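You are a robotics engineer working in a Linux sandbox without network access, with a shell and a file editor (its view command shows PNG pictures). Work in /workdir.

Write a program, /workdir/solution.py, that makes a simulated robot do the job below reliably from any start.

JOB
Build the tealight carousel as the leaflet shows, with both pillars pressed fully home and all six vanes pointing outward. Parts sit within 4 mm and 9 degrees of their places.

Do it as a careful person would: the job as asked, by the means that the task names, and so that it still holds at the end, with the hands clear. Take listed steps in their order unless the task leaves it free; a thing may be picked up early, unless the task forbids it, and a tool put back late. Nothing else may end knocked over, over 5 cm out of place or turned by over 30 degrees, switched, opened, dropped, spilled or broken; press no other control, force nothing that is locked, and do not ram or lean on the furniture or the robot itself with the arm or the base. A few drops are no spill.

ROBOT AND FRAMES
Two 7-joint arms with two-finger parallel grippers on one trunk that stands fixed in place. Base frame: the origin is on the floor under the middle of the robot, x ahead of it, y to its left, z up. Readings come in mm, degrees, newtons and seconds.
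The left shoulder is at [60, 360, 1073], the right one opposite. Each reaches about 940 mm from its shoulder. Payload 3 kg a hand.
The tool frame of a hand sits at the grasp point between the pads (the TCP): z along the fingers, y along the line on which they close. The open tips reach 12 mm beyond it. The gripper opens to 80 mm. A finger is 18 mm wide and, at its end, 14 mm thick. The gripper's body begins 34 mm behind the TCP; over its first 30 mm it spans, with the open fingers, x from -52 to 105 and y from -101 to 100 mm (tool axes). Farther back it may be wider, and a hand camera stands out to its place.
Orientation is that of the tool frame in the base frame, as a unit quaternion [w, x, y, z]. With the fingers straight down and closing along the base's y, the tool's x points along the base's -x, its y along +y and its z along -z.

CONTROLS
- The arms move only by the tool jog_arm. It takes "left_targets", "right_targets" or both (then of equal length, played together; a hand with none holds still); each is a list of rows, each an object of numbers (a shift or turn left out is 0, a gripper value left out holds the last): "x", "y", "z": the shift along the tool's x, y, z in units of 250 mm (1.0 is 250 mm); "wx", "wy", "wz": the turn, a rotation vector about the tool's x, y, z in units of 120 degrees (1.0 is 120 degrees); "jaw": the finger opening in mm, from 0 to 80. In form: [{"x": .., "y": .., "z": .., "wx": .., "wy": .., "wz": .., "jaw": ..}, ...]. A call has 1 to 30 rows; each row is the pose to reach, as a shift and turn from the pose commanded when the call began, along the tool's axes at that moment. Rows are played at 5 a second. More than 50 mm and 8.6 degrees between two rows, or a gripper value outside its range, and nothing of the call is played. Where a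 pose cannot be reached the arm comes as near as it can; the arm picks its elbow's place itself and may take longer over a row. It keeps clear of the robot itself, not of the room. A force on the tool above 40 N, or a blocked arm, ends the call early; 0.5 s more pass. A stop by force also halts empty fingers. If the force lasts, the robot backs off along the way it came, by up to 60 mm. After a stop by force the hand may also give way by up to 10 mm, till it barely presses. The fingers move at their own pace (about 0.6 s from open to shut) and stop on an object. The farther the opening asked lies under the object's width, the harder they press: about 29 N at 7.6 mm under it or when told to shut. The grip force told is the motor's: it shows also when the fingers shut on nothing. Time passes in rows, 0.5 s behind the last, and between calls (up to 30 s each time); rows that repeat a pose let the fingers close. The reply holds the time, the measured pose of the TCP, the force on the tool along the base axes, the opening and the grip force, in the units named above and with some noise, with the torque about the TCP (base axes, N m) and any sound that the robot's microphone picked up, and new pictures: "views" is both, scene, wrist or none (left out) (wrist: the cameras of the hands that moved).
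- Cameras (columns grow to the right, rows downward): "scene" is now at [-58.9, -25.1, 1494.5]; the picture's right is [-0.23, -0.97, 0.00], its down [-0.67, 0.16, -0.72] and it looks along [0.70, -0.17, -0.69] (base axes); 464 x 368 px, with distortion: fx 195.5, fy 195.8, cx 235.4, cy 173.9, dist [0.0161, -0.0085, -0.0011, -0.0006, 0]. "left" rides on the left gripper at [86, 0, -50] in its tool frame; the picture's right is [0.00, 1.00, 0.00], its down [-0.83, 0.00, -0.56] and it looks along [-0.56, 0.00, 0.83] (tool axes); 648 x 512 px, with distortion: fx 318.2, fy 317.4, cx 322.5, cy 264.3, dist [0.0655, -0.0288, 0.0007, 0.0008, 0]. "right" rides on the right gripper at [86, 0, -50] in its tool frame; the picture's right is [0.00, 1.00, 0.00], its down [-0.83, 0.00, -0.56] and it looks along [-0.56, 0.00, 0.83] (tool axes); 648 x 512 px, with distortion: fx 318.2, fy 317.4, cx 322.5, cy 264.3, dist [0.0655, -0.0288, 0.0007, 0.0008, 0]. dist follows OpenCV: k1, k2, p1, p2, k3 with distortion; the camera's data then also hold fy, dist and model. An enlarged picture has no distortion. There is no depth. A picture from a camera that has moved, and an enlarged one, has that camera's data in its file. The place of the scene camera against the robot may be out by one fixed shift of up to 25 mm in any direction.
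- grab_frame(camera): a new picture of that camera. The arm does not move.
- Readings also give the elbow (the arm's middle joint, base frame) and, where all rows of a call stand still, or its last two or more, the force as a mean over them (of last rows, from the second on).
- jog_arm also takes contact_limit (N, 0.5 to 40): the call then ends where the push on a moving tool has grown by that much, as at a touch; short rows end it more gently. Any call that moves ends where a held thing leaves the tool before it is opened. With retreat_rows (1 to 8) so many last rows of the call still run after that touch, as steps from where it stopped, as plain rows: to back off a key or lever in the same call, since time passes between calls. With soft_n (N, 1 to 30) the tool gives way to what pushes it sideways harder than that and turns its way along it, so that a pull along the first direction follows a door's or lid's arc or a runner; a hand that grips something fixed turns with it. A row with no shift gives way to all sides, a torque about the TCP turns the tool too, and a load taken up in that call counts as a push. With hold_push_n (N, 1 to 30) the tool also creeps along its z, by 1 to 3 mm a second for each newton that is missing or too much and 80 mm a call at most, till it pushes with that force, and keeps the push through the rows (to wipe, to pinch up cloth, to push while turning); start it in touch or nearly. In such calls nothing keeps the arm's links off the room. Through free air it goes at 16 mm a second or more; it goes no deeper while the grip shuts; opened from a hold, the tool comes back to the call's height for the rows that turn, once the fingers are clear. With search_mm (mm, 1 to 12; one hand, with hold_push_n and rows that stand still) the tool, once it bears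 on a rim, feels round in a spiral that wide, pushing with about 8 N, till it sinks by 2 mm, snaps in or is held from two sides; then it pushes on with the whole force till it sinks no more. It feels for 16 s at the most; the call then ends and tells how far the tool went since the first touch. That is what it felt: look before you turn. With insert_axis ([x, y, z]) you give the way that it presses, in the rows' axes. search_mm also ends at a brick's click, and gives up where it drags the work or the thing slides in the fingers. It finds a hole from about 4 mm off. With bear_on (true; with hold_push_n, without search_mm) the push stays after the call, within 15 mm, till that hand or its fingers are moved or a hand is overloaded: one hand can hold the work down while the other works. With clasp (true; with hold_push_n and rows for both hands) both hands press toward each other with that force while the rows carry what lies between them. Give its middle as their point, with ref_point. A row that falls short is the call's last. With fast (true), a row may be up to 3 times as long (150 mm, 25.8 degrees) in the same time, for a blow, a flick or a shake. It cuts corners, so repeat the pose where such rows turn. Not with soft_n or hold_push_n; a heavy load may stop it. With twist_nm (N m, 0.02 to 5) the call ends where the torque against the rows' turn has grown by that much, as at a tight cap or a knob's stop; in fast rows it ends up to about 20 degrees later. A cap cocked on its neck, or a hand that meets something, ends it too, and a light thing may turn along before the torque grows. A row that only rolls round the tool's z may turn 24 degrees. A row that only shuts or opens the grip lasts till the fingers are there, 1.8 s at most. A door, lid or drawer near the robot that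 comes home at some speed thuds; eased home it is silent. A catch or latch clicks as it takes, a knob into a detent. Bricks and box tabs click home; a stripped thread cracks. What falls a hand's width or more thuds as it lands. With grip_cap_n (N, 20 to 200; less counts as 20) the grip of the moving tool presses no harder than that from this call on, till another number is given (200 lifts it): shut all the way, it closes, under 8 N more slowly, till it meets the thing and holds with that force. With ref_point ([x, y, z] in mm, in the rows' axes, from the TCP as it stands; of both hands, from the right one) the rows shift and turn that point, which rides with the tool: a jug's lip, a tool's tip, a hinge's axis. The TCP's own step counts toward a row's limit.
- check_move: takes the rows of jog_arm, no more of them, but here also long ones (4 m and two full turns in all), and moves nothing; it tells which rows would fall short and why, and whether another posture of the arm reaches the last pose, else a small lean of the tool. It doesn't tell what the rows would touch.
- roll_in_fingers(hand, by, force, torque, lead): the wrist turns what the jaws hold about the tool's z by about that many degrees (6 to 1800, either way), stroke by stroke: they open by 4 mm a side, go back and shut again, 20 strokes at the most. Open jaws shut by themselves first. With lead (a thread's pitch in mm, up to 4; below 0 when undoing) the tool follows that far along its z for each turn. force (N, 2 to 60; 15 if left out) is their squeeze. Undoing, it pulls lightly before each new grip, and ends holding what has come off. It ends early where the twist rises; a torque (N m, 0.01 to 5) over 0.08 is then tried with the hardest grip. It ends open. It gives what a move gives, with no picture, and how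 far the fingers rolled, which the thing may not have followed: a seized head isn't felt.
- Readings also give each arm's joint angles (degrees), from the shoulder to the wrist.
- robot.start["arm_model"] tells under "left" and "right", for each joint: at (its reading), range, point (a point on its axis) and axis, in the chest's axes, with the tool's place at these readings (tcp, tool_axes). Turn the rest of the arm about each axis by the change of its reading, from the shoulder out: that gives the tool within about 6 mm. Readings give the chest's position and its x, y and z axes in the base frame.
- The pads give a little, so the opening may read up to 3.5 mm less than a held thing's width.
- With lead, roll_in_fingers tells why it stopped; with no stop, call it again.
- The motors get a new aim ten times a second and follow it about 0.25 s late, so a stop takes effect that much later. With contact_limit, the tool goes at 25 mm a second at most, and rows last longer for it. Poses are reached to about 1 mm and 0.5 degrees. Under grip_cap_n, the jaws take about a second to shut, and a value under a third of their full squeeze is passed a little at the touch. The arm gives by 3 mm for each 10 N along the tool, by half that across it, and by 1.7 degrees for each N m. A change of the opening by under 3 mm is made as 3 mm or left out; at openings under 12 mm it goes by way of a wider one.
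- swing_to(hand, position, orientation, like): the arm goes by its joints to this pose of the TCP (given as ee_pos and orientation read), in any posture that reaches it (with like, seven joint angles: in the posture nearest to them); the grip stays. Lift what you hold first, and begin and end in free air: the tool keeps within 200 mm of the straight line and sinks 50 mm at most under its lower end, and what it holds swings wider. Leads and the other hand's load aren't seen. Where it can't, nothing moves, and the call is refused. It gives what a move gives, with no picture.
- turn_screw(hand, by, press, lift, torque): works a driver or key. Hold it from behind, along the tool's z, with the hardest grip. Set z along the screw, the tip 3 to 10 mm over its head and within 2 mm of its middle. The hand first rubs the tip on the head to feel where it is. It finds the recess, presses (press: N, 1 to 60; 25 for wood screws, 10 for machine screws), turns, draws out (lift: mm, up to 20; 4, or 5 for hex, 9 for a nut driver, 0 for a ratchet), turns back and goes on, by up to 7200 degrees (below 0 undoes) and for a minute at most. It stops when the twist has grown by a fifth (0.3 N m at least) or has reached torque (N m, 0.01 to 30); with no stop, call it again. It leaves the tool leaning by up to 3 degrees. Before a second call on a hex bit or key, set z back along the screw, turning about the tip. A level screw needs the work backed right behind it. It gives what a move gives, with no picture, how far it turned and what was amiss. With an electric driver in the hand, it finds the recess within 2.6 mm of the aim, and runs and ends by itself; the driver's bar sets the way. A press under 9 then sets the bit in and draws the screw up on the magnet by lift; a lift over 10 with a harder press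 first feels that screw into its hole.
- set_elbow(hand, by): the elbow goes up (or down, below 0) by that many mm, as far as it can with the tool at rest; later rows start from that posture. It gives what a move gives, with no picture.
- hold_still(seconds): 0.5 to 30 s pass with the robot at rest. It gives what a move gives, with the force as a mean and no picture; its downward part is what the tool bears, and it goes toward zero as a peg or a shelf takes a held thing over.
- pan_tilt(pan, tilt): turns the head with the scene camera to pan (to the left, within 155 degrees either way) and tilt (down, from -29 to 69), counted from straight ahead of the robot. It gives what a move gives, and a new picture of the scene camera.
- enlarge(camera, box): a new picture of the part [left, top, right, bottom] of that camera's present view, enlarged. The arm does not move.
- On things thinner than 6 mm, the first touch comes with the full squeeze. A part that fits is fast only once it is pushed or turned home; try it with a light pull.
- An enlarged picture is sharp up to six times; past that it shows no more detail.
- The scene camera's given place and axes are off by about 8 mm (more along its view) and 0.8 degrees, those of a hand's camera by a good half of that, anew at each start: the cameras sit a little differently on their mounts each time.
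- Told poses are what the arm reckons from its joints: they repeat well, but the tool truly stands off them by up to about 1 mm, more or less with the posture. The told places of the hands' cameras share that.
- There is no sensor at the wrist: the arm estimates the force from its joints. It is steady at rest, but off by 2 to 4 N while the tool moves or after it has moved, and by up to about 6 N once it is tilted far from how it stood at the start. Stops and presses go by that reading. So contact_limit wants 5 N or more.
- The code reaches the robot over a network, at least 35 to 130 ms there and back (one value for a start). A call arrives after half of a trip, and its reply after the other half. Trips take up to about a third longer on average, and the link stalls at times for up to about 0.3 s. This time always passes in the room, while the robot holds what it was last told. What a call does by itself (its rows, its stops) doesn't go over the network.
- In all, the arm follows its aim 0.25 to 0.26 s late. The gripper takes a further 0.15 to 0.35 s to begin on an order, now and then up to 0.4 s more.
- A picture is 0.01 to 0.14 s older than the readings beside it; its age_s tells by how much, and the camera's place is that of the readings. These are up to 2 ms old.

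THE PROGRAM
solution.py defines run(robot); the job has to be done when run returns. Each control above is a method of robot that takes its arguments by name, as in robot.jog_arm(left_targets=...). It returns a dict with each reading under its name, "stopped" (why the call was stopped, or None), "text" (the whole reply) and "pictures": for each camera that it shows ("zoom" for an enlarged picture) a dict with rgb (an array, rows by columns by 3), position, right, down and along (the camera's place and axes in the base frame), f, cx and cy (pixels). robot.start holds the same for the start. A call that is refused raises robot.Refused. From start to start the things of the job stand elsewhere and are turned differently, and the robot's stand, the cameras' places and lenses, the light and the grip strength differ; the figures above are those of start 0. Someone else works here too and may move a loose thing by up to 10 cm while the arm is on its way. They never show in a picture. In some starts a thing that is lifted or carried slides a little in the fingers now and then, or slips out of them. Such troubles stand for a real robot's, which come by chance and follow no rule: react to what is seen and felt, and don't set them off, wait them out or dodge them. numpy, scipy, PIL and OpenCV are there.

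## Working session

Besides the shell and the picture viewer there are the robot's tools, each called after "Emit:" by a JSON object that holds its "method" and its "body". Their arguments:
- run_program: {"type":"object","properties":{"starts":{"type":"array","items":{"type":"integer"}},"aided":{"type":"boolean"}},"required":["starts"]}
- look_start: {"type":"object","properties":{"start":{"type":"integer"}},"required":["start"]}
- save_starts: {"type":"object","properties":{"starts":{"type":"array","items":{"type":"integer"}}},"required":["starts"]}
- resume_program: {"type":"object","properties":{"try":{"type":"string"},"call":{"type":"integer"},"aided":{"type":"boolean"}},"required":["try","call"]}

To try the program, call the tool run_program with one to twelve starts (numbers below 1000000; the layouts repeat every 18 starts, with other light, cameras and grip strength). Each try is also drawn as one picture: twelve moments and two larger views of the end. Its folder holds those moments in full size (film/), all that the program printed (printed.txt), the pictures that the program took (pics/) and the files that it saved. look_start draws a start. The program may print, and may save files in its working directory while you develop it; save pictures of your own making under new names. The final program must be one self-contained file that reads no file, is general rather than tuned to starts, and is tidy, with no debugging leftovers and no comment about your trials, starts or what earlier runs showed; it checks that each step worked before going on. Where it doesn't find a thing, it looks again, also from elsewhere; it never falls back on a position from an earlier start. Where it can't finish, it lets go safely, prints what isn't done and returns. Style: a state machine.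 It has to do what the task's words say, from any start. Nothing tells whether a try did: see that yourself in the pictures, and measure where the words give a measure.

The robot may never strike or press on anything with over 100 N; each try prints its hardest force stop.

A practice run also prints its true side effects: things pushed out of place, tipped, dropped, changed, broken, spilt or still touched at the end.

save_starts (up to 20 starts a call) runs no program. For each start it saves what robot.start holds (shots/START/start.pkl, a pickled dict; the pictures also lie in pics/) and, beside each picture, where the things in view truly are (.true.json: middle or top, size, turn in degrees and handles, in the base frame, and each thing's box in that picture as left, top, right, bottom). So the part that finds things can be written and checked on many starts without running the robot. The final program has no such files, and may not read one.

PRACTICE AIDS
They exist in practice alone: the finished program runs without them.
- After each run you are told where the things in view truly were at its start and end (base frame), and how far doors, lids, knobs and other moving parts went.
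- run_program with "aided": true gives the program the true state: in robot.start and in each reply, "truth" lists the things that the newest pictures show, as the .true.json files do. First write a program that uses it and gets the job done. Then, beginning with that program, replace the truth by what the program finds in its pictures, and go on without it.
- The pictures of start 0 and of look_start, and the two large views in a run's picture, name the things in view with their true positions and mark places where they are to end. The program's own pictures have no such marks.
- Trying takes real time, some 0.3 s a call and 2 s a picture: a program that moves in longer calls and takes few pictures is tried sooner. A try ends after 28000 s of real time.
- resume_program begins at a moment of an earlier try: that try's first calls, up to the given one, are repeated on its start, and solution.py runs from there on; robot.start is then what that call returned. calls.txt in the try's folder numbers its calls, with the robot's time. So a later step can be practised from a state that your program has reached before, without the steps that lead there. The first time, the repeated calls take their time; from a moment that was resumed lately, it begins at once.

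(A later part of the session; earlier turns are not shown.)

Emit:
{"method": "run_program", "body": {"starts": [120,121,122,123,124,125,126,127,128,129,130,131]}}

```text
start 120: the program ran to its end; ended at 1524 s after 964 calls; force stops 0; side effects: none; picture: runs/048_start120/film.png
truly, at the start (base frame, mm): carousel base middle [823.0, -162.0, 755.0], turned -90.0 degrees; scented tealight middle [625.0, -18.0, 748.0], turned -69.0 degrees; scented tealight middle [769.0, -23.0, 748.0], turned -171.0 degrees; scented tealight middle [580.0, 137.0, 748.0], turned -23.0 degrees; scented tealight middle [668.0, -125.0, 748.0], turned -79.0 degrees; finial middle [617.0, -525.0, 753.0], turned 46.0 degrees; fir tree middle [609.0, 41.0, 772.0], turned -90.0 degrees; finial middle [729.0, -297.0, 753.0], turned 176.0 degrees; fir tree middle [777.0, 67.0, 772.0], turned -14.0 degrees; turntable middle [930.0, 140.0, 833.0], turned -100.0 degrees; cross beam middle [589.0, -196.0, 745.0], turned -85.0 degrees; rotor hub middle [662.0, 108.0, 760.0], turned 92.0 degrees; vane middle [620.0, -403.0, 764.0], turned -90.0 degrees; vane middle [672.0, -403.0, 764.0], turned -90.0 degrees; vane middle [724.0, -403.0, 764.0], turned -90.0 degrees; vane middle [571.0, -281.0, 750.0], turned 74.0 degrees
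truly, at the end (base frame, mm): carousel base middle [823.0, -162.0, 755.0], turned -90.0 degrees; scented tealight middle [885.0, -122.0, 772.0], turned -158.0 degrees; scented tealight middle [762.0, -122.0, 772.0], turned -169.0 degrees; scented tealight middle [762.0, -201.0, 772.0], turned -51.0 degrees; scented tealight middle [884.0, -202.0, 772.0], turned 35.0 degrees; finial middle [824.0, -90.0, 915.0], turned -176.0 degrees; fir tree middle [853.0, -162.0, 802.0], turned 122.0 degrees; finial middle [823.0, -234.0, 915.0], turned 177.0 degrees; fir tree middle [794.0, -162.0, 802.0], turned -11.0 degrees; turntable middle [823.0, -162.0, 849.0], turned 89.0 degrees; cross beam middle [824.0, -162.0, 897.0], turned 90.0 degrees; rotor hub middle [824.0, -162.0, 958.0], turned 30.0 degrees; vane middle [767.0, -129.0, 954.0], turned 150.0 degrees; vane middle [767.0, -194.0, 954.0], turned -150.0 degrees; vane middle [824.0, -227.0, 954.0], turned -90.0 degrees; vane middle [823.0, -96.0, 954.0], turned 90.0 degrees
The carousel is built.

start 121: the program ran to its end; ended at 1713 s after 1047 calls; force stops 1, the hardest at 40 N; side effects: none; picture: runs/048_start121/film.png
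truly, at the start (base frame, mm): carousel base middle [818.0, -218.0, 755.0], turned -96.0 degrees; scented tealight middle [598.0, -107.0, 748.0], turned -83.0 degrees; scented tealight middle [794.0, 80.0, 748.0], turned 162.0 degrees; scented tealight middle [670.0, -89.0, 748.0], turned -172.0 degrees; scented tealight middle [658.0, -203.0, 748.0], turned -73.0 degrees; finial middle [683.0, -542.0, 753.0], turned -70.0 degrees; fir tree middle [851.0, -62.0, 772.0], turned 42.0 degrees; finial middle [649.0, -146.0, 753.0], turned -48.0 degrees; fir tree middle [675.0, 43.0, 772.0], turned 128.0 degrees; turntable middle [898.0, 42.0, 845.0], turned 147.0 degrees; cross beam middle [604.0, -240.0, 745.0], turned -88.0 degrees; rotor hub middle [587.0, -17.0, 760.0], turned 72.0 degrees; vane middle [629.0, -326.0, 750.0], turned -171.0 degrees; vane middle [672.0, -453.0, 764.0], turned -90.0 degrees; vane middle [724.0, -453.0, 764.0], turned -90.0 degrees; vane middle [776.0, -453.0, 764.0], turned -90.0 degrees
truly, at the end (base frame, mm): carousel base middle [818.0, -218.0, 755.0], turned -96.0 degrees; scented tealight middle [762.0, -173.0, 772.0], turned -105.0 degrees; scented tealight middle [754.0, -251.0, 772.0], turned 110.0 degrees; scented tealight middle [876.0, -264.0, 772.0], turned 94.0 degrees; scented tealight middle [883.0, -185.0, 772.0], turned 57.0 degrees; finial middle [827.0, -146.0, 915.0], turned -16.0 degrees; fir tree middle [849.0, -221.0, 802.0], turned 163.0 degrees; finial middle [812.0, -289.0, 915.0], turned -84.0 degrees; fir tree middle [789.0, -216.0, 802.0], turned 117.0 degrees; turntable middle [819.0, -218.0, 849.0], turned -94.0 degrees; cross beam middle [819.0, -217.0, 897.0], turned -96.0 degrees; rotor hub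 middle [820.0, -217.0, 958.0], turned 85.0 degrees; vane middle [879.0, -190.0, 954.0], turned 25.0 degrees; vane middle [814.0, -283.0, 954.0], turned -95.0 degrees; vane middle [761.0, -245.0, 954.0], turned -155.0 degrees; vane middle [766.0, -180.0, 954.0], turned 145.0 degrees
While in state 'release': the hub doesn't sit right.
While in state 'grasp': the right hand was held up: stopped in row 12 (right hand): the force on the tool passed its limit at 40 N (the readings are from after the stop); the commanded pose is now the measured one.
The carousel is built.

start 122: the program ran to its end; ended at 1414 s after 889 calls; force stops 0; side effects: none; picture: runs/048_start122/film.png
truly, at the start (base frame, mm): carousel base middle [803.0, -245.0, 755.0], turned -91.0 degrees; scented tealight middle [615.0, -95.0, 748.0], turned -92.0 degrees; scented tealight middle [761.0, 59.0, 748.0], turned -125.0 degrees; scented tealight middle [595.0, 120.0, 748.0], turned -81.0 degrees; scented tealight middle [707.0, -88.0, 748.0], turned -120.0 degrees; finial middle [780.0, -114.0, 753.0], turned 4.0 degrees; fir tree middle [689.0, 41.0, 772.0], turned 147.0 degrees; finial middle [569.0, -404.0, 753.0], turned -131.0 degrees; fir tree middle [686.0, 105.0, 772.0], turned 63.0 degrees; turntable middle [865.0, -25.0, 848.0], turned -90.0 degrees; cross beam middle [628.0, -239.0, 745.0], turned -78.0 degrees; rotor hub middle [618.0, 16.0, 760.0], turned -95.0 degrees; vane middle [620.0, -453.0, 764.0], turned -90.0 degrees; vane middle [672.0, -453.0, 764.0], turned -90.0 degrees; vane middle [724.0, -453.0, 764.0], turned -90.0 degrees; vane middle [819.0, -526.0, 750.0], turned -101.0 degrees
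truly, at the end (base frame, mm): carousel base middle [803.0, -245.0, 755.0], turned -91.0 degrees; scented tealight middle [865.0, -207.0, 772.0], turned 172.0 degrees; scented tealight middle [741.0, -284.0, 772.0], turned 14.0 degrees; scented tealight middle [742.0, -204.0, 772.0], turned -156.0 degrees; scented tealight middle [864.0, -286.0, 772.0], turned -170.0 degrees; finial middle [806.0, -173.0, 915.0], turned 131.0 degrees; fir tree middle [774.0, -243.0, 802.0], turned 124.0 degrees; finial middle [803.0, -318.0, 915.0], turned -62.0 degrees; fir tree middle [833.0, -247.0, 802.0], turned -165.0 degrees; turntable middle [804.0, -245.0, 849.0], turned 85.0 degrees; cross beam middle [804.0, -245.0, 897.0], turned -91.0 degrees; rotor hub middle [805.0, -245.0, 958.0], turned -149.0 degrees; vane middle [805.0, -310.0, 954.0], turned -89.0 degrees; vane middle [748.0, -278.0, 955.0], turned -149.0 degrees; vane middle [748.0, -213.0, 954.0], turned 151.0 degrees; vane middle [861.0, -277.0, 954.0], turned -29.0 degrees
The carousel is built.

start 123: the program ran to its end; ended at 1740 s after 1061 calls; force stops 0; side effects: none; picture: runs/048_start123/film.png
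truly, at the start (base frame, mm): carousel base middle [808.0, -218.0, 755.0], turned -88.0 degrees; scented tealight middle [619.0, 86.0, 748.0], turned -29.0 degrees; scented tealight middle [779.0, -33.0, 748.0], turned 10.0 degrees; scented tealight middle [867.0, -24.0, 748.0], turned 40.0 degrees; scented tealight middle [654.0, -184.0, 748.0], turned -96.0 degrees; finial middle [771.0, 86.0, 753.0], turned 121.0 degrees; fir tree middle [679.0, -36.0, 772.0], turned 111.0 degrees; finial middle [664.0, -315.0, 753.0], turned 73.0 degrees; fir tree middle [741.0, 139.0, 772.0], turned 12.0 degrees; turntable middle [879.0, 115.0, 845.0], turned -70.0 degrees; cross beam middle [603.0, -166.0, 745.0], turned -88.0 degrees; rotor hub middle [609.0, -3.0, 760.0], turned -160.0 degrees; vane middle [608.0, -482.0, 750.0], turned 67.0 degrees; vane middle [658.0, -440.0, 750.0], turned -105.0 degrees; vane middle [561.0, -156.0, 750.0], turned 63.0 degrees; vane middle [577.0, -266.0, 750.0], turned 59.0 degrees
truly, at the end (base frame, mm): carousel base middle [808.0, -218.0, 755.0], turned -88.0 degrees; scented tealight middle [748.0, -260.0, 772.0], turned -57.0 degrees; scented tealight middle [867.0, -176.0, 772.0], turned -83.0 degrees; scented tealight middle [746.0, -180.0, 772.0], turned -81.0 degrees; scented tealight middle [870.0, -256.0, 772.0], turned 32.0 degrees; finial middle [805.0, -146.0, 915.0], turned 171.0 degrees; fir tree middle [778.0, -220.0, 802.0], turned 8.0 degrees; finial middle [810.0, -290.0, 915.0], turned 98.0 degrees; fir tree middle [837.0, -215.0, 802.0], turned -157.0 degrees; turntable middle [808.0, -218.0, 849.0], turned 95.0 degrees; cross beam middle [807.0, -218.0, 897.0], turned 92.0 degrees; rotor hub middle [807.0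, -218.0, 958.0], turned 152.0 degrees; vane middle [865.0, -249.0, 954.0], turned -28.0 degrees; vane middle [809.0, -283.0, 954.0], turned -88.0 degrees; vane middle [752.0, -252.0, 954.0], turned -148.0 degrees; vane middle [863.0, -183.0, 954.0], turned 32.0 degrees
The carousel is built.

start 124: the program ran to its end; ended at 1675 s after 1000 calls; force stops 0; side effects: none; picture: runs/048_start124/film.png
truly, at the start (base frame, mm): carousel base middle [806.0, -274.0, 755.0], turned -89.0 degrees; scented tealight middle [591.0, -89.0, 748.0], turned 21.0 degrees; scented tealight middle [775.0, -116.0, 748.0], turned -105.0 degrees; scented tealight middle [718.0, 80.0, 748.0], turned -65.0 degrees; scented tealight middle [689.0, -124.0, 748.0], turned -167.0 degrees; finial middle [630.0, -8.0, 753.0], turned 128.0 degrees; fir tree middle [568.0, 6.0, 772.0], turned -14.0 degrees; finial middle [674.0, -474.0, 753.0], turned 87.0 degrees; fir tree middle [811.0, 72.0, 772.0], turned 109.0 degrees; turntable middle [865.0, -25.0, 848.0], turned -90.0 degrees; cross beam middle [588.0, -254.0, 745.0], turned -84.0 degrees; rotor hub middle [603.0, 75.0, 760.0], turned 87.0 degrees; vane middle [674.0, -220.0, 750.0], turned 69.0 degrees; vane middle [565.0, -324.0, 750.0], turned 86.0 degrees; vane middle [611.0, -492.0, 750.0], turned 100.0 degrees; vane middle [776.0, -454.0, 764.0], turned -90.0 degrees
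truly, at the end (base frame, mm): carousel base middle [806.0, -274.0, 755.0], turned -89.0 degrees; scented tealight middle [746.0, -316.0, 772.0], turned -12.0 degrees; scented tealight middle [866.0, -234.0, 772.0], turned -134.0 degrees; scented tealight middle [745.0, -235.0, 772.0], turned -50.0 degrees; scented tealight middle [868.0, -313.0, 772.0], turned 112.0 degrees; finial middle [808.0, -346.0, 915.0], turned 174.0 degrees; fir tree middle [836.0, -274.0, 802.0], turned -119.0 degrees; finial middle [806.0, -202.0, 915.0], turned 163.0 degrees; fir tree middle [777.0, -275.0, 802.0], turned 158.0 degrees; turntable middle [807.0, -274.0, 849.0], turned 91.0 degrees; cross beam middle [807.0, -274.0, 897.0], turned -89.0 degrees; rotor hub middle [807.0, -274.0, 958.0], turned 32.0 degrees; vane middle [810.0, -339.0, 954.0], turned -88.0 degrees; vane middle [752.0, -309.0, 954.0], turned -148.0 degrees; vane middle [750.0, -243.0, 954.0], turned 152.0 degrees; vane middle [863.0, -239.0, 954.0], turned 32.0 degrees
The carousel is built.

start 125: the program ran to its end; ended at 1402 s after 860 calls; force stops 0; side effects: none; picture: runs/048_start125/film.png
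truly, at the start (base frame, mm): carousel base middle [800.0, -245.0, 755.0], turned -90.0 degrees; scented tealight middle [577.0, -72.0, 748.0], turned -80.0 degrees; scented tealight middle [819.0, -106.0, 748.0], turned -96.0 degrees; scented tealight middle [642.0, -243.0, 748.0], turned 169.0 degrees; scented tealight middle [688.0, -109.0, 748.0], turned 175.0 degrees; finial middle [605.0, -10.0, 753.0], turned 164.0 degrees; fir tree middle [888.0, -60.0, 772.0], turned -145.0 degrees; fir tree middle [688.0, 75.0, 772.0], turned 37.0 degrees; turntable middle [790.0, 60.0, 845.0], turned -49.0 degrees; cross beam middle [584.0, -208.0, 745.0], turned -95.0 degrees; rotor hub middle [585.0, 93.0, 760.0], turned 57.0 degrees; vane middle [582.0, -362.0, 750.0], turned 82.0 degrees; vane middle [672.0, -454.0, 764.0], turned -90.0 degrees; vane middle [724.0, -454.0, 764.0], turned -90.0 degrees; vane middle [712.0, -369.0, 750.0], turned 163.0 degrees; vane middle [828.0, -454.0, 764.0], turned -90.0 degrees
truly, at the end (base frame, mm): carousel base middle [800.0, -245.0, 755.0], turned -90.0 degrees; scented tealight middle [861.0, -205.0, 772.0], turned 164.0 degrees; scented tealight middle [739.0, -206.0, 772.0], turned -101.0 degrees; scented tealight middle [739.0, -286.0, 772.0], turned 162.0 degrees; scented tealight middle [861.0, -285.0, 772.0], turned 112.0 degrees; finial middle [802.0, -317.0, 915.0], turned -168.0 degrees; fir tree middle [830.0, -246.0, 802.0], turned -51.0 degrees; finial middle [801.0, -173.0, 915.0], turned -12.0 degrees; fir tree middle [771.0, -244.0, 802.0], turned 7.0 degrees; turntable middle [801.0, -245.0, 849.0], turned 87.0 degrees; cross beam middle [801.0, -244.0, 897.0], turned -90.0 degrees; rotor hub middle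 [801.0, -244.0, 958.0], turned 30.0 degrees; vane middle [858.0, -212.0, 954.0], turned 30.0 degrees; vane middle [801.0, -310.0, 954.0], turned -90.0 degrees; vane middle [745.0, -212.0, 954.0], turned 150.0 degrees; vane middle [744.0, -277.0, 955.0], turned -150.0 degrees
The carousel is built.

start 126: the program ran to its end; ended at 1492 s after 925 calls; force stops 0; side effects: none; picture: runs/048_start126/film.png
truly, at the start (base frame, mm): carousel base middle [802.0, -254.0, 755.0], turned -94.0 degrees; scented tealight middle [701.0, 109.0, 748.0], turned 33.0 degrees; scented tealight middle [748.0, 41.0, 748.0], turned 115.0 degrees; scented tealight middle [675.0, -93.0, 748.0], turned 69.0 degrees; scented tealight middle [593.0, -102.0, 748.0], turned 77.0 degrees; finial middle [647.0, -278.0, 753.0], turned 134.0 degrees; fir tree middle [688.0, 31.0, 772.0], turned -124.0 degrees; finial middle [659.0, -461.0, 753.0], turned 107.0 degrees; fir tree middle [854.0, 58.0, 772.0], turned 159.0 degrees; turntable middle [873.0, -136.0, 833.0], turned -87.0 degrees; cross beam middle [600.0, -245.0, 745.0], turned -90.0 degrees; rotor hub middle [615.0, 106.0, 760.0], turned -40.0 degrees; vane middle [648.0, -203.0, 750.0], turned 65.0 degrees; vane middle [724.0, -570.0, 750.0], turned -18.0 degrees; vane middle [724.0, -453.0, 764.0], turned -90.0 degrees; vane middle [776.0, -453.0, 764.0], turned -90.0 degrees
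truly, at the end (base frame, mm): carousel base middle [802.0, -254.0, 755.0], turned -94.0 degrees; scented tealight middle [744.0, -209.0, 772.0], turned 44.0 degrees; scented tealight middle [738.0, -290.0, 772.0], turned -141.0 degrees; scented tealight middle [860.0, -298.0, 772.0], turned 0.0 degrees; scented tealight middle [866.0, -219.0, 772.0], turned -91.0 degrees; finial middle [807.0, -182.0, 915.0], turned 161.0 degrees; fir tree middle [831.0, -257.0, 802.0], turned 25.0 degrees; finial middle [798.0, -326.0, 915.0], turned 145.0 degrees; fir tree middle [772.0, -250.0, 802.0], turned 66.0 degrees; turntable middle [802.0, -254.0, 849.0], turned 83.0 degrees; cross beam middle [803.0, -254.0, 897.0], turned 86.0 degrees; rotor hub middle [803.0, -254.0, 958.0], turned -96.0 degrees; vane middle [796.0, -319.0, 954.0], turned -96.0 degrees; vane middle [862.0, -227.0, 954.0], turned 24.0 degrees; vane middle [743.0, -281.0, 954.0], turned -156.0 degrees; vane middle [856.0, -292.0, 954.0], turned -36.0 degrees
The carousel is built.

start 127: the program ran to its end; ended at 1395 s after 866 calls; force stops 0; side effects: none; picture: runs/048_start127/film.png
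truly, at the start (base frame, mm): carousel base middle [816.0, -241.0, 755.0], turned -92.0 degrees; scented tealight middle [605.0, -87.0, 748.0], turned -11.0 degrees; scented tealight middle [594.0, 126.0, 748.0], turned 168.0 degrees; scented tealight middle [895.0, -98.0, 748.0], turned -179.0 degrees; scented tealight middle [656.0, -326.0, 748.0], turned -99.0 degrees; finial middle [676.0, -194.0, 753.0], turned 128.0 degrees; fir tree middle [715.0, -101.0, 772.0], turned -178.0 degrees; finial middle [728.0, -371.0, 753.0], turned -12.0 degrees; fir tree middle [787.0, 105.0, 772.0], turned 104.0 degrees; turntable middle [851.0, 61.0, 833.0], turned 45.0 degrees; cross beam middle [590.0, -228.0, 745.0], turned -96.0 degrees; rotor hub middle [678.0, 43.0, 760.0], turned 94.0 degrees; vane middle [572.0, -453.0, 746.0], turned -104.0 degrees; vane middle [672.0, -453.0, 764.0], turned -90.0 degrees; vane middle [724.0, -453.0, 764.0], turned -90.0 degrees; vane middle [776.0, -453.0, 764.0], turned -90.0 degrees
truly, at the end (base frame, mm): carousel base middle [816.0, -241.0, 755.0], turned -92.0 degrees; scented tealight middle [878.0, -204.0, 772.0], turned -56.0 degrees; scented tealight middle [756.0, -199.0, 772.0], turned 154.0 degrees; scented tealight middle [875.0, -284.0, 772.0], turned 141.0 degrees; scented tealight middle [753.0, -278.0, 772.0], turned -99.0 degrees; finial middle [814.0, -313.0, 915.0], turned 119.0 degrees; fir tree middle [786.0, -240.0, 802.0], turned 100.0 degrees; finial middle [820.0, -169.0, 915.0], turned -18.0 degrees; fir tree middle [846.0, -243.0, 802.0], turned -102.0 degrees; turntable middle [816.0, -241.0, 849.0], turned -93.0 degrees; cross beam middle [817.0, -241.0, 897.0], turned -92.0 degrees; rotor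 hub middle [817.0, -241.0, 958.0], turned 148.0 degrees; vane middle [760.0, -272.0, 955.0], turned -152.0 degrees; vane middle [815.0, -306.0, 954.0], turned -92.0 degrees; vane middle [873.0, -275.0, 954.0], turned -32.0 degrees; vane middle [819.0, -176.0, 954.0], turned 88.0 degrees
While in state 'grasp': the right hand has lost its load.
The carousel is built.

start 128: the program ran to its end; ended at 1478 s after 890 calls; force stops 0; side effects: none; picture: runs/048_start128/film.png
truly, at the start (base frame, mm): carousel base middle [818.0, -261.0, 755.0], turned 83.0 degrees; scented tealight middle [648.0, -100.0, 748.0], turned 48.0 degrees; scented tealight middle [705.0, 44.0, 748.0], turned -167.0 degrees; scented tealight middle [637.0, 114.0, 748.0], turned -112.0 degrees; scented tealight middle [573.0, -88.0, 748.0], turned 51.0 degrees; finial middle [658.0, -348.0, 753.0], turned 1.0 degrees; fir tree middle [775.0, -93.0, 772.0], turned -16.0 degrees; finial middle [563.0, -227.0, 753.0], turned -26.0 degrees; fir tree middle [841.0, 38.0, 772.0], turned -147.0 degrees; turntable middle [863.0, -131.0, 833.0], turned -169.0 degrees; cross beam middle [616.0, -236.0, 745.0], turned -99.0 degrees; rotor hub middle [621.0, 7.0, 760.0], turned -87.0 degrees; vane middle [581.0, -344.0, 750.0], turned 62.0 degrees; vane middle [672.0, -453.0, 764.0], turned -90.0 degrees; vane middle [724.0, -453.0, 764.0], turned -90.0 degrees; vane middle [776.0, -453.0, 764.0], turned -90.0 degrees
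truly, at the end (base frame, mm): carousel base middle [818.0, -261.0, 755.0], turned 83.0 degrees; scented tealight middle [873.0, -309.0, 772.0], turned -50.0 degrees; scented tealight middle [763.0, -213.0, 772.0], turned -56.0 degrees; scented tealight middle [753.0, -293.0, 772.0], turned -150.0 degrees; scented tealight middle [883.0, -230.0, 772.0], turned -50.0 degrees; finial middle [809.0, -332.0, 915.0], turned 15.0 degrees; fir tree middle [848.0, -263.0, 802.0], turned 97.0 degrees; finial middle [827.0, -189.0, 915.0], turned -25.0 degrees; fir tree middle [788.0, -259.0, 802.0], turned 120.0 degrees; turntable middle [818.0, -261.0, 849.0], turned 86.0 degrees; cross beam middle [818.0, -261.0, 897.0], turned -97.0 degrees; rotor hub middle [818.0, -261.0, 958.0], turned -99.0 degrees; vane middle [828.0, -196.0, 954.0], turned 81.0 degrees; vane middle [767.0, -220.0, 954.0], turned 141.0 degrees; vane middle [808.0, -326.0, 954.0], turned -99.0 degrees; vane middle [869.0, -302.0, 954.0], turned -39.0 degrees
The carousel is built.

start 129: the program ran to its end; ended at 1557 s after 930 calls; force stops 0; side effects: none; picture: runs/048_start129/film.png
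truly, at the start (base frame, mm): carousel base middle [818.0, -257.0, 755.0], turned -86.0 degrees; scented tealight middle [598.0, -118.0, 748.0], turned -86.0 degrees; scented tealight middle [720.0, -113.0, 748.0], turned 5.0 degrees; scented tealight middle [864.0, -107.0, 748.0], turned -105.0 degrees; scented tealight middle [674.0, -202.0, 748.0], turned -94.0 degrees; finial middle [620.0, -377.0, 753.0], turned -106.0 degrees; fir tree middle [740.0, 95.0, 772.0], turned 40.0 degrees; finial middle [683.0, -258.0, 753.0], turned 0.0 degrees; fir tree middle [667.0, 81.0, 772.0], turned -179.0 degrees; turntable middle [843.0, 65.0, 833.0], turned 92.0 degrees; cross beam middle [603.0, -247.0, 745.0], turned -96.0 degrees; rotor hub middle [617.0, -20.0, 760.0], turned -118.0 degrees; vane middle [621.0, -560.0, 750.0], turned -79.0 degrees; vane middle [727.0, -563.0, 750.0], turned -20.0 degrees; vane middle [724.0, -453.0, 764.0], turned -90.0 degrees; vane middle [776.0, -453.0, 764.0], turned -90.0 degrees
truly, at the end (base frame, mm): carousel base middle [818.0, -257.0, 755.0], turned -86.0 degrees; scented tealight middle [877.0, -213.0, 772.0], turned 43.0 degrees; scented tealight middle [882.0, -294.0, 772.0], turned -56.0 degrees; scented tealight middle [755.0, -220.0, 772.0], turned -59.0 degrees; scented tealight middle [760.0, -301.0, 772.0], turned -101.0 degrees; finial middle [815.0, -185.0, 915.0], turned -100.0 degrees; fir tree middle [849.0, -255.0, 802.0], turned -148.0 degrees; fir tree middle [789.0, -259.0, 802.0], turned 176.0 degrees; turntable middle [819.0, -257.0, 849.0], turned -86.0 degrees; cross beam middle [819.0, -257.0, 897.0], turned -87.0 degrees; rotor hub middle [819.0, -257.0, 958.0], turned -146.0 degrees;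 vane middle [873.0, -221.0, 954.0], turned 34.0 degrees; vane middle [815.0, -192.0, 954.0], turned 94.0 degrees; vane middle [765.0, -294.0, 954.0], turned -146.0 degrees; vane middle [824.0, -323.0, 954.0], turned -86.0 degrees; vane middle [878.0, -286.0, 954.0], turned -26.0 degrees
While in state 'approach': the hub is not where it was.
The carousel is built.

start 130: the program ran to its end; ended at 1429 s after 885 calls; force stops 0; side effects: none; picture: runs/048_start130/film.png
truly, at the start (base frame, mm): carousel base middle [813.0, -252.0, 755.0], turned -97.0 degrees; scented tealight middle [604.0, -128.0, 748.0], turned 100.0 degrees; scented tealight middle [683.0, -104.0, 748.0], turned -80.0 degrees; scented tealight middle [741.0, -100.0, 748.0], turned -93.0 degrees; scented tealight middle [665.0, -170.0, 748.0], turned -83.0 degrees; finial middle [564.0, 42.0, 753.0], turned 144.0 degrees; fir tree middle [886.0, 60.0, 772.0], turned 138.0 degrees; finial middle [667.0, -306.0, 753.0], turned 83.0 degrees; fir tree middle [632.0, -1.0, 772.0], turned 64.0 degrees; turntable middle [841.0, -111.0, 833.0], turned -154.0 degrees; cross beam middle [604.0, -257.0, 745.0], turned -94.0 degrees; rotor hub middle [633.0, 65.0, 760.0], turned 89.0 degrees; vane middle [620.0, -453.0, 764.0], turned -90.0 degrees; vane middle [573.0, -211.0, 745.0], turned 34.0 degrees; vane middle [760.0, -525.0, 750.0], turned -88.0 degrees; vane middle [621.0, -567.0, 750.0], turned -4.0 degrees
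truly, at the end (base frame, mm): carousel base middle [813.0, -252.0, 755.0], turned -97.0 degrees; scented tealight middle [878.0, -221.0, 772.0], turned -7.0 degrees; scented tealight middle [869.0, -300.0, 772.0], turned -146.0 degrees; scented tealight middle [757.0, -205.0, 772.0], turned -169.0 degrees; scented tealight middle [747.0, -284.0, 772.0], turned -96.0 degrees; finial middle [823.0, -181.0, 915.0], turned 124.0 degrees; fir tree middle [783.0, -248.0, 802.0], turned 158.0 degrees; finial middle [805.0, -323.0, 915.0], turned 108.0 degrees; fir tree middle [842.0, -256.0, 802.0], turned -83.0 degrees; turntable middle [813.0, -252.0, 849.0], turned 83.0 degrees; cross beam middle [814.0, -252.0, 897.0], turned -97.0 degrees; rotor hub middle [814.0, -252.0, 958.0], turned 82.0 degrees; vane middle [753.0, -276.0, 955.0], turned -158.0 degrees; vane middle [805.0, -316.0, 954.0], turned -98.0 degrees; vane middle [823.0, -187.0, 954.0], turned 82.0 degrees; vane middle [875.0, -227.0, 954.0], turned 22.0 degrees
The carousel is built.

start 131: the program ran to its end; ended at 1726 s after 1064 calls; force stops 0; side effects: none; picture: runs/048_start131/film.png
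truly, at the start (base frame, mm): carousel base middle [817.0, -201.0, 755.0], turned -88.0 degrees; scented tealight middle [741.0, -37.0, 748.0], turned -118.0 degrees; scented tealight middle [855.0, -63.0, 748.0], turned 6.0 degrees; scented tealight middle [857.0, 133.0, 748.0], turned -86.0 degrees; scented tealight middle [768.0, 145.0, 748.0], turned -15.0 degrees; finial middle [643.0, -253.0, 753.0], turned 122.0 degrees; fir tree middle [564.0, 96.0, 772.0], turned -112.0 degrees; finial middle [651.0, -69.0, 753.0], turned 33.0 degrees; fir tree middle [596.0, 13.0, 772.0], turned -79.0 degrees; turntable middle [865.0, 25.0, 848.0], turned -90.0 degrees; cross beam middle [594.0, -135.0, 745.0], turned -101.0 degrees; rotor hub middle [645.0, 136.0, 760.0], turned 130.0 degrees; vane middle [656.0, -495.0, 750.0], turned 50.0 degrees; vane middle [631.0, -296.0, 750.0], turned 166.0 degrees; vane middle [619.0, -201.0, 750.0], turned 179.0 degrees; vane middle [776.0, -403.0, 764.0], turned -90.0 degrees
truly, at the end (base frame, mm): carousel base middle [817.0, -201.0, 755.0], turned -88.0 degrees; scented tealight middle [877.0, -159.0, 772.0], turned -170.0 degrees; scented tealight middle [879.0, -239.0, 772.0], turned -46.0 degrees; scented tealight middle [754.0, -162.0, 772.0], turned -30.0 degrees; scented tealight middle [758.0, -243.0, 772.0], turned 86.0 degrees; finial middle [819.0, -273.0, 915.0], turned 147.0 degrees; fir tree middle [787.0, -201.0, 802.0], turned 140.0 degrees; finial middle [814.0, -129.0, 915.0], turned 55.0 degrees; fir tree middle [846.0, -200.0, 802.0], turned 120.0 degrees; turntable middle [817.0, -201.0, 849.0], turned 91.0 degrees; cross beam middle [816.0, -201.0, 897.0], turned -88.0 degrees; rotor hub middle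 [817.0, -201.0, 958.0], turned 92.0 degrees; vane middle [815.0, -136.0, 954.0], turned 91.0 degrees; vane middle [874.0, -232.0, 954.0], turned -28.0 degrees; vane middle [761.0, -235.0, 954.0], turned -149.0 degrees; vane middle [818.0, -266.0, 954.0], turned -89.0 degrees
While in state 'approach': the finial is not where it was.
The carousel is built.
```

```bash
cd /workdir && md5sum solution.py /tmp/final_048.py && wc -l solution.py && python3 -m py_compile solution.py && echo compiled && grep -nE "open\(|pickle|truth|\.save\(|imwrite|np\.load|TODO|DEBUG|start [0-9]+|run [0-9]+" solution.py | head -20; sed -n 1,60p solution.py
```

```text
2b9795801a35d15557b71d1d173ff7d1  solution.py
2b9795801a35d15557b71d1d173ff7d1  /tmp/final_048.py
2638 solution.py
compiled
"""Builds the tealight carousel of the leaflet with a two-armed robot.

Every part has a model made of convex lumps. The models are found in the pictures of the hand cameras by their
colour and then fitted to their edges. A planner picks, for the part as it lies, a grasp that also serves at its
place, with a hand-over or a stop on the table where no single grasp does. Before each insertion both cameras
measure the held part against its seat; the insertion itself is guarded by force, and its result is looked at.

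Lengths are in mm, angles in degrees, forces in newtons. Poses are 4 x 4 matrices in the robot's base frame, and most
functions also take stacks of them.
"""
import contextlib
import functools
import itertools
from collections import Counter, namedtuple

import cv2
import numpy as np
from scipy import ndimage
from scipy.sparse import csgraph
from scipy.spatial import ConvexHull, cKDTree
from scipy.spatial.transform import Rotation

# ---------------------------------------------------------------------------------------------------------------------
# Geometry
# ---------------------------------------------------------------------------------------------------------------------

X, Y, Z = np.eye(3)
HERE = np.eye(4)
RANDOM = np.random.default_rng(0)
inverse = np.linalg.inv


def length(vectors):
    return np.linalg.norm(vectors, axis=-1)


def unit(vectors):
    return vectors / np.maximum(length(vectors), 1e-9)[..., None]


def shift(offsets):
    offsets = np.asarray(offsets, float)
    poses = np.tile(HERE, offsets.shape[:-1] + (1, 1))
    poses[..., :3, 3] = offsets
    return poses


def turn(rotvecs):
    rotvecs = np.asarray(rotvecs, float)
    poses = np.tile(HERE, rotvecs.shape[:-1] + (1, 1))
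    matrices = Rotation.from_rotvec(rotvecs.reshape(-1, 3), degrees=True).as_matrix()
    poses[..., :3, :3] = matrices.reshape(rotvecs.shape[:-1] + (3, 3))
    return poses


def about(axis, degrees):
    return turn(np.multiply.outer(degrees, axis))


def frame(x, y, z, origin=(0, 0, 0)):
```

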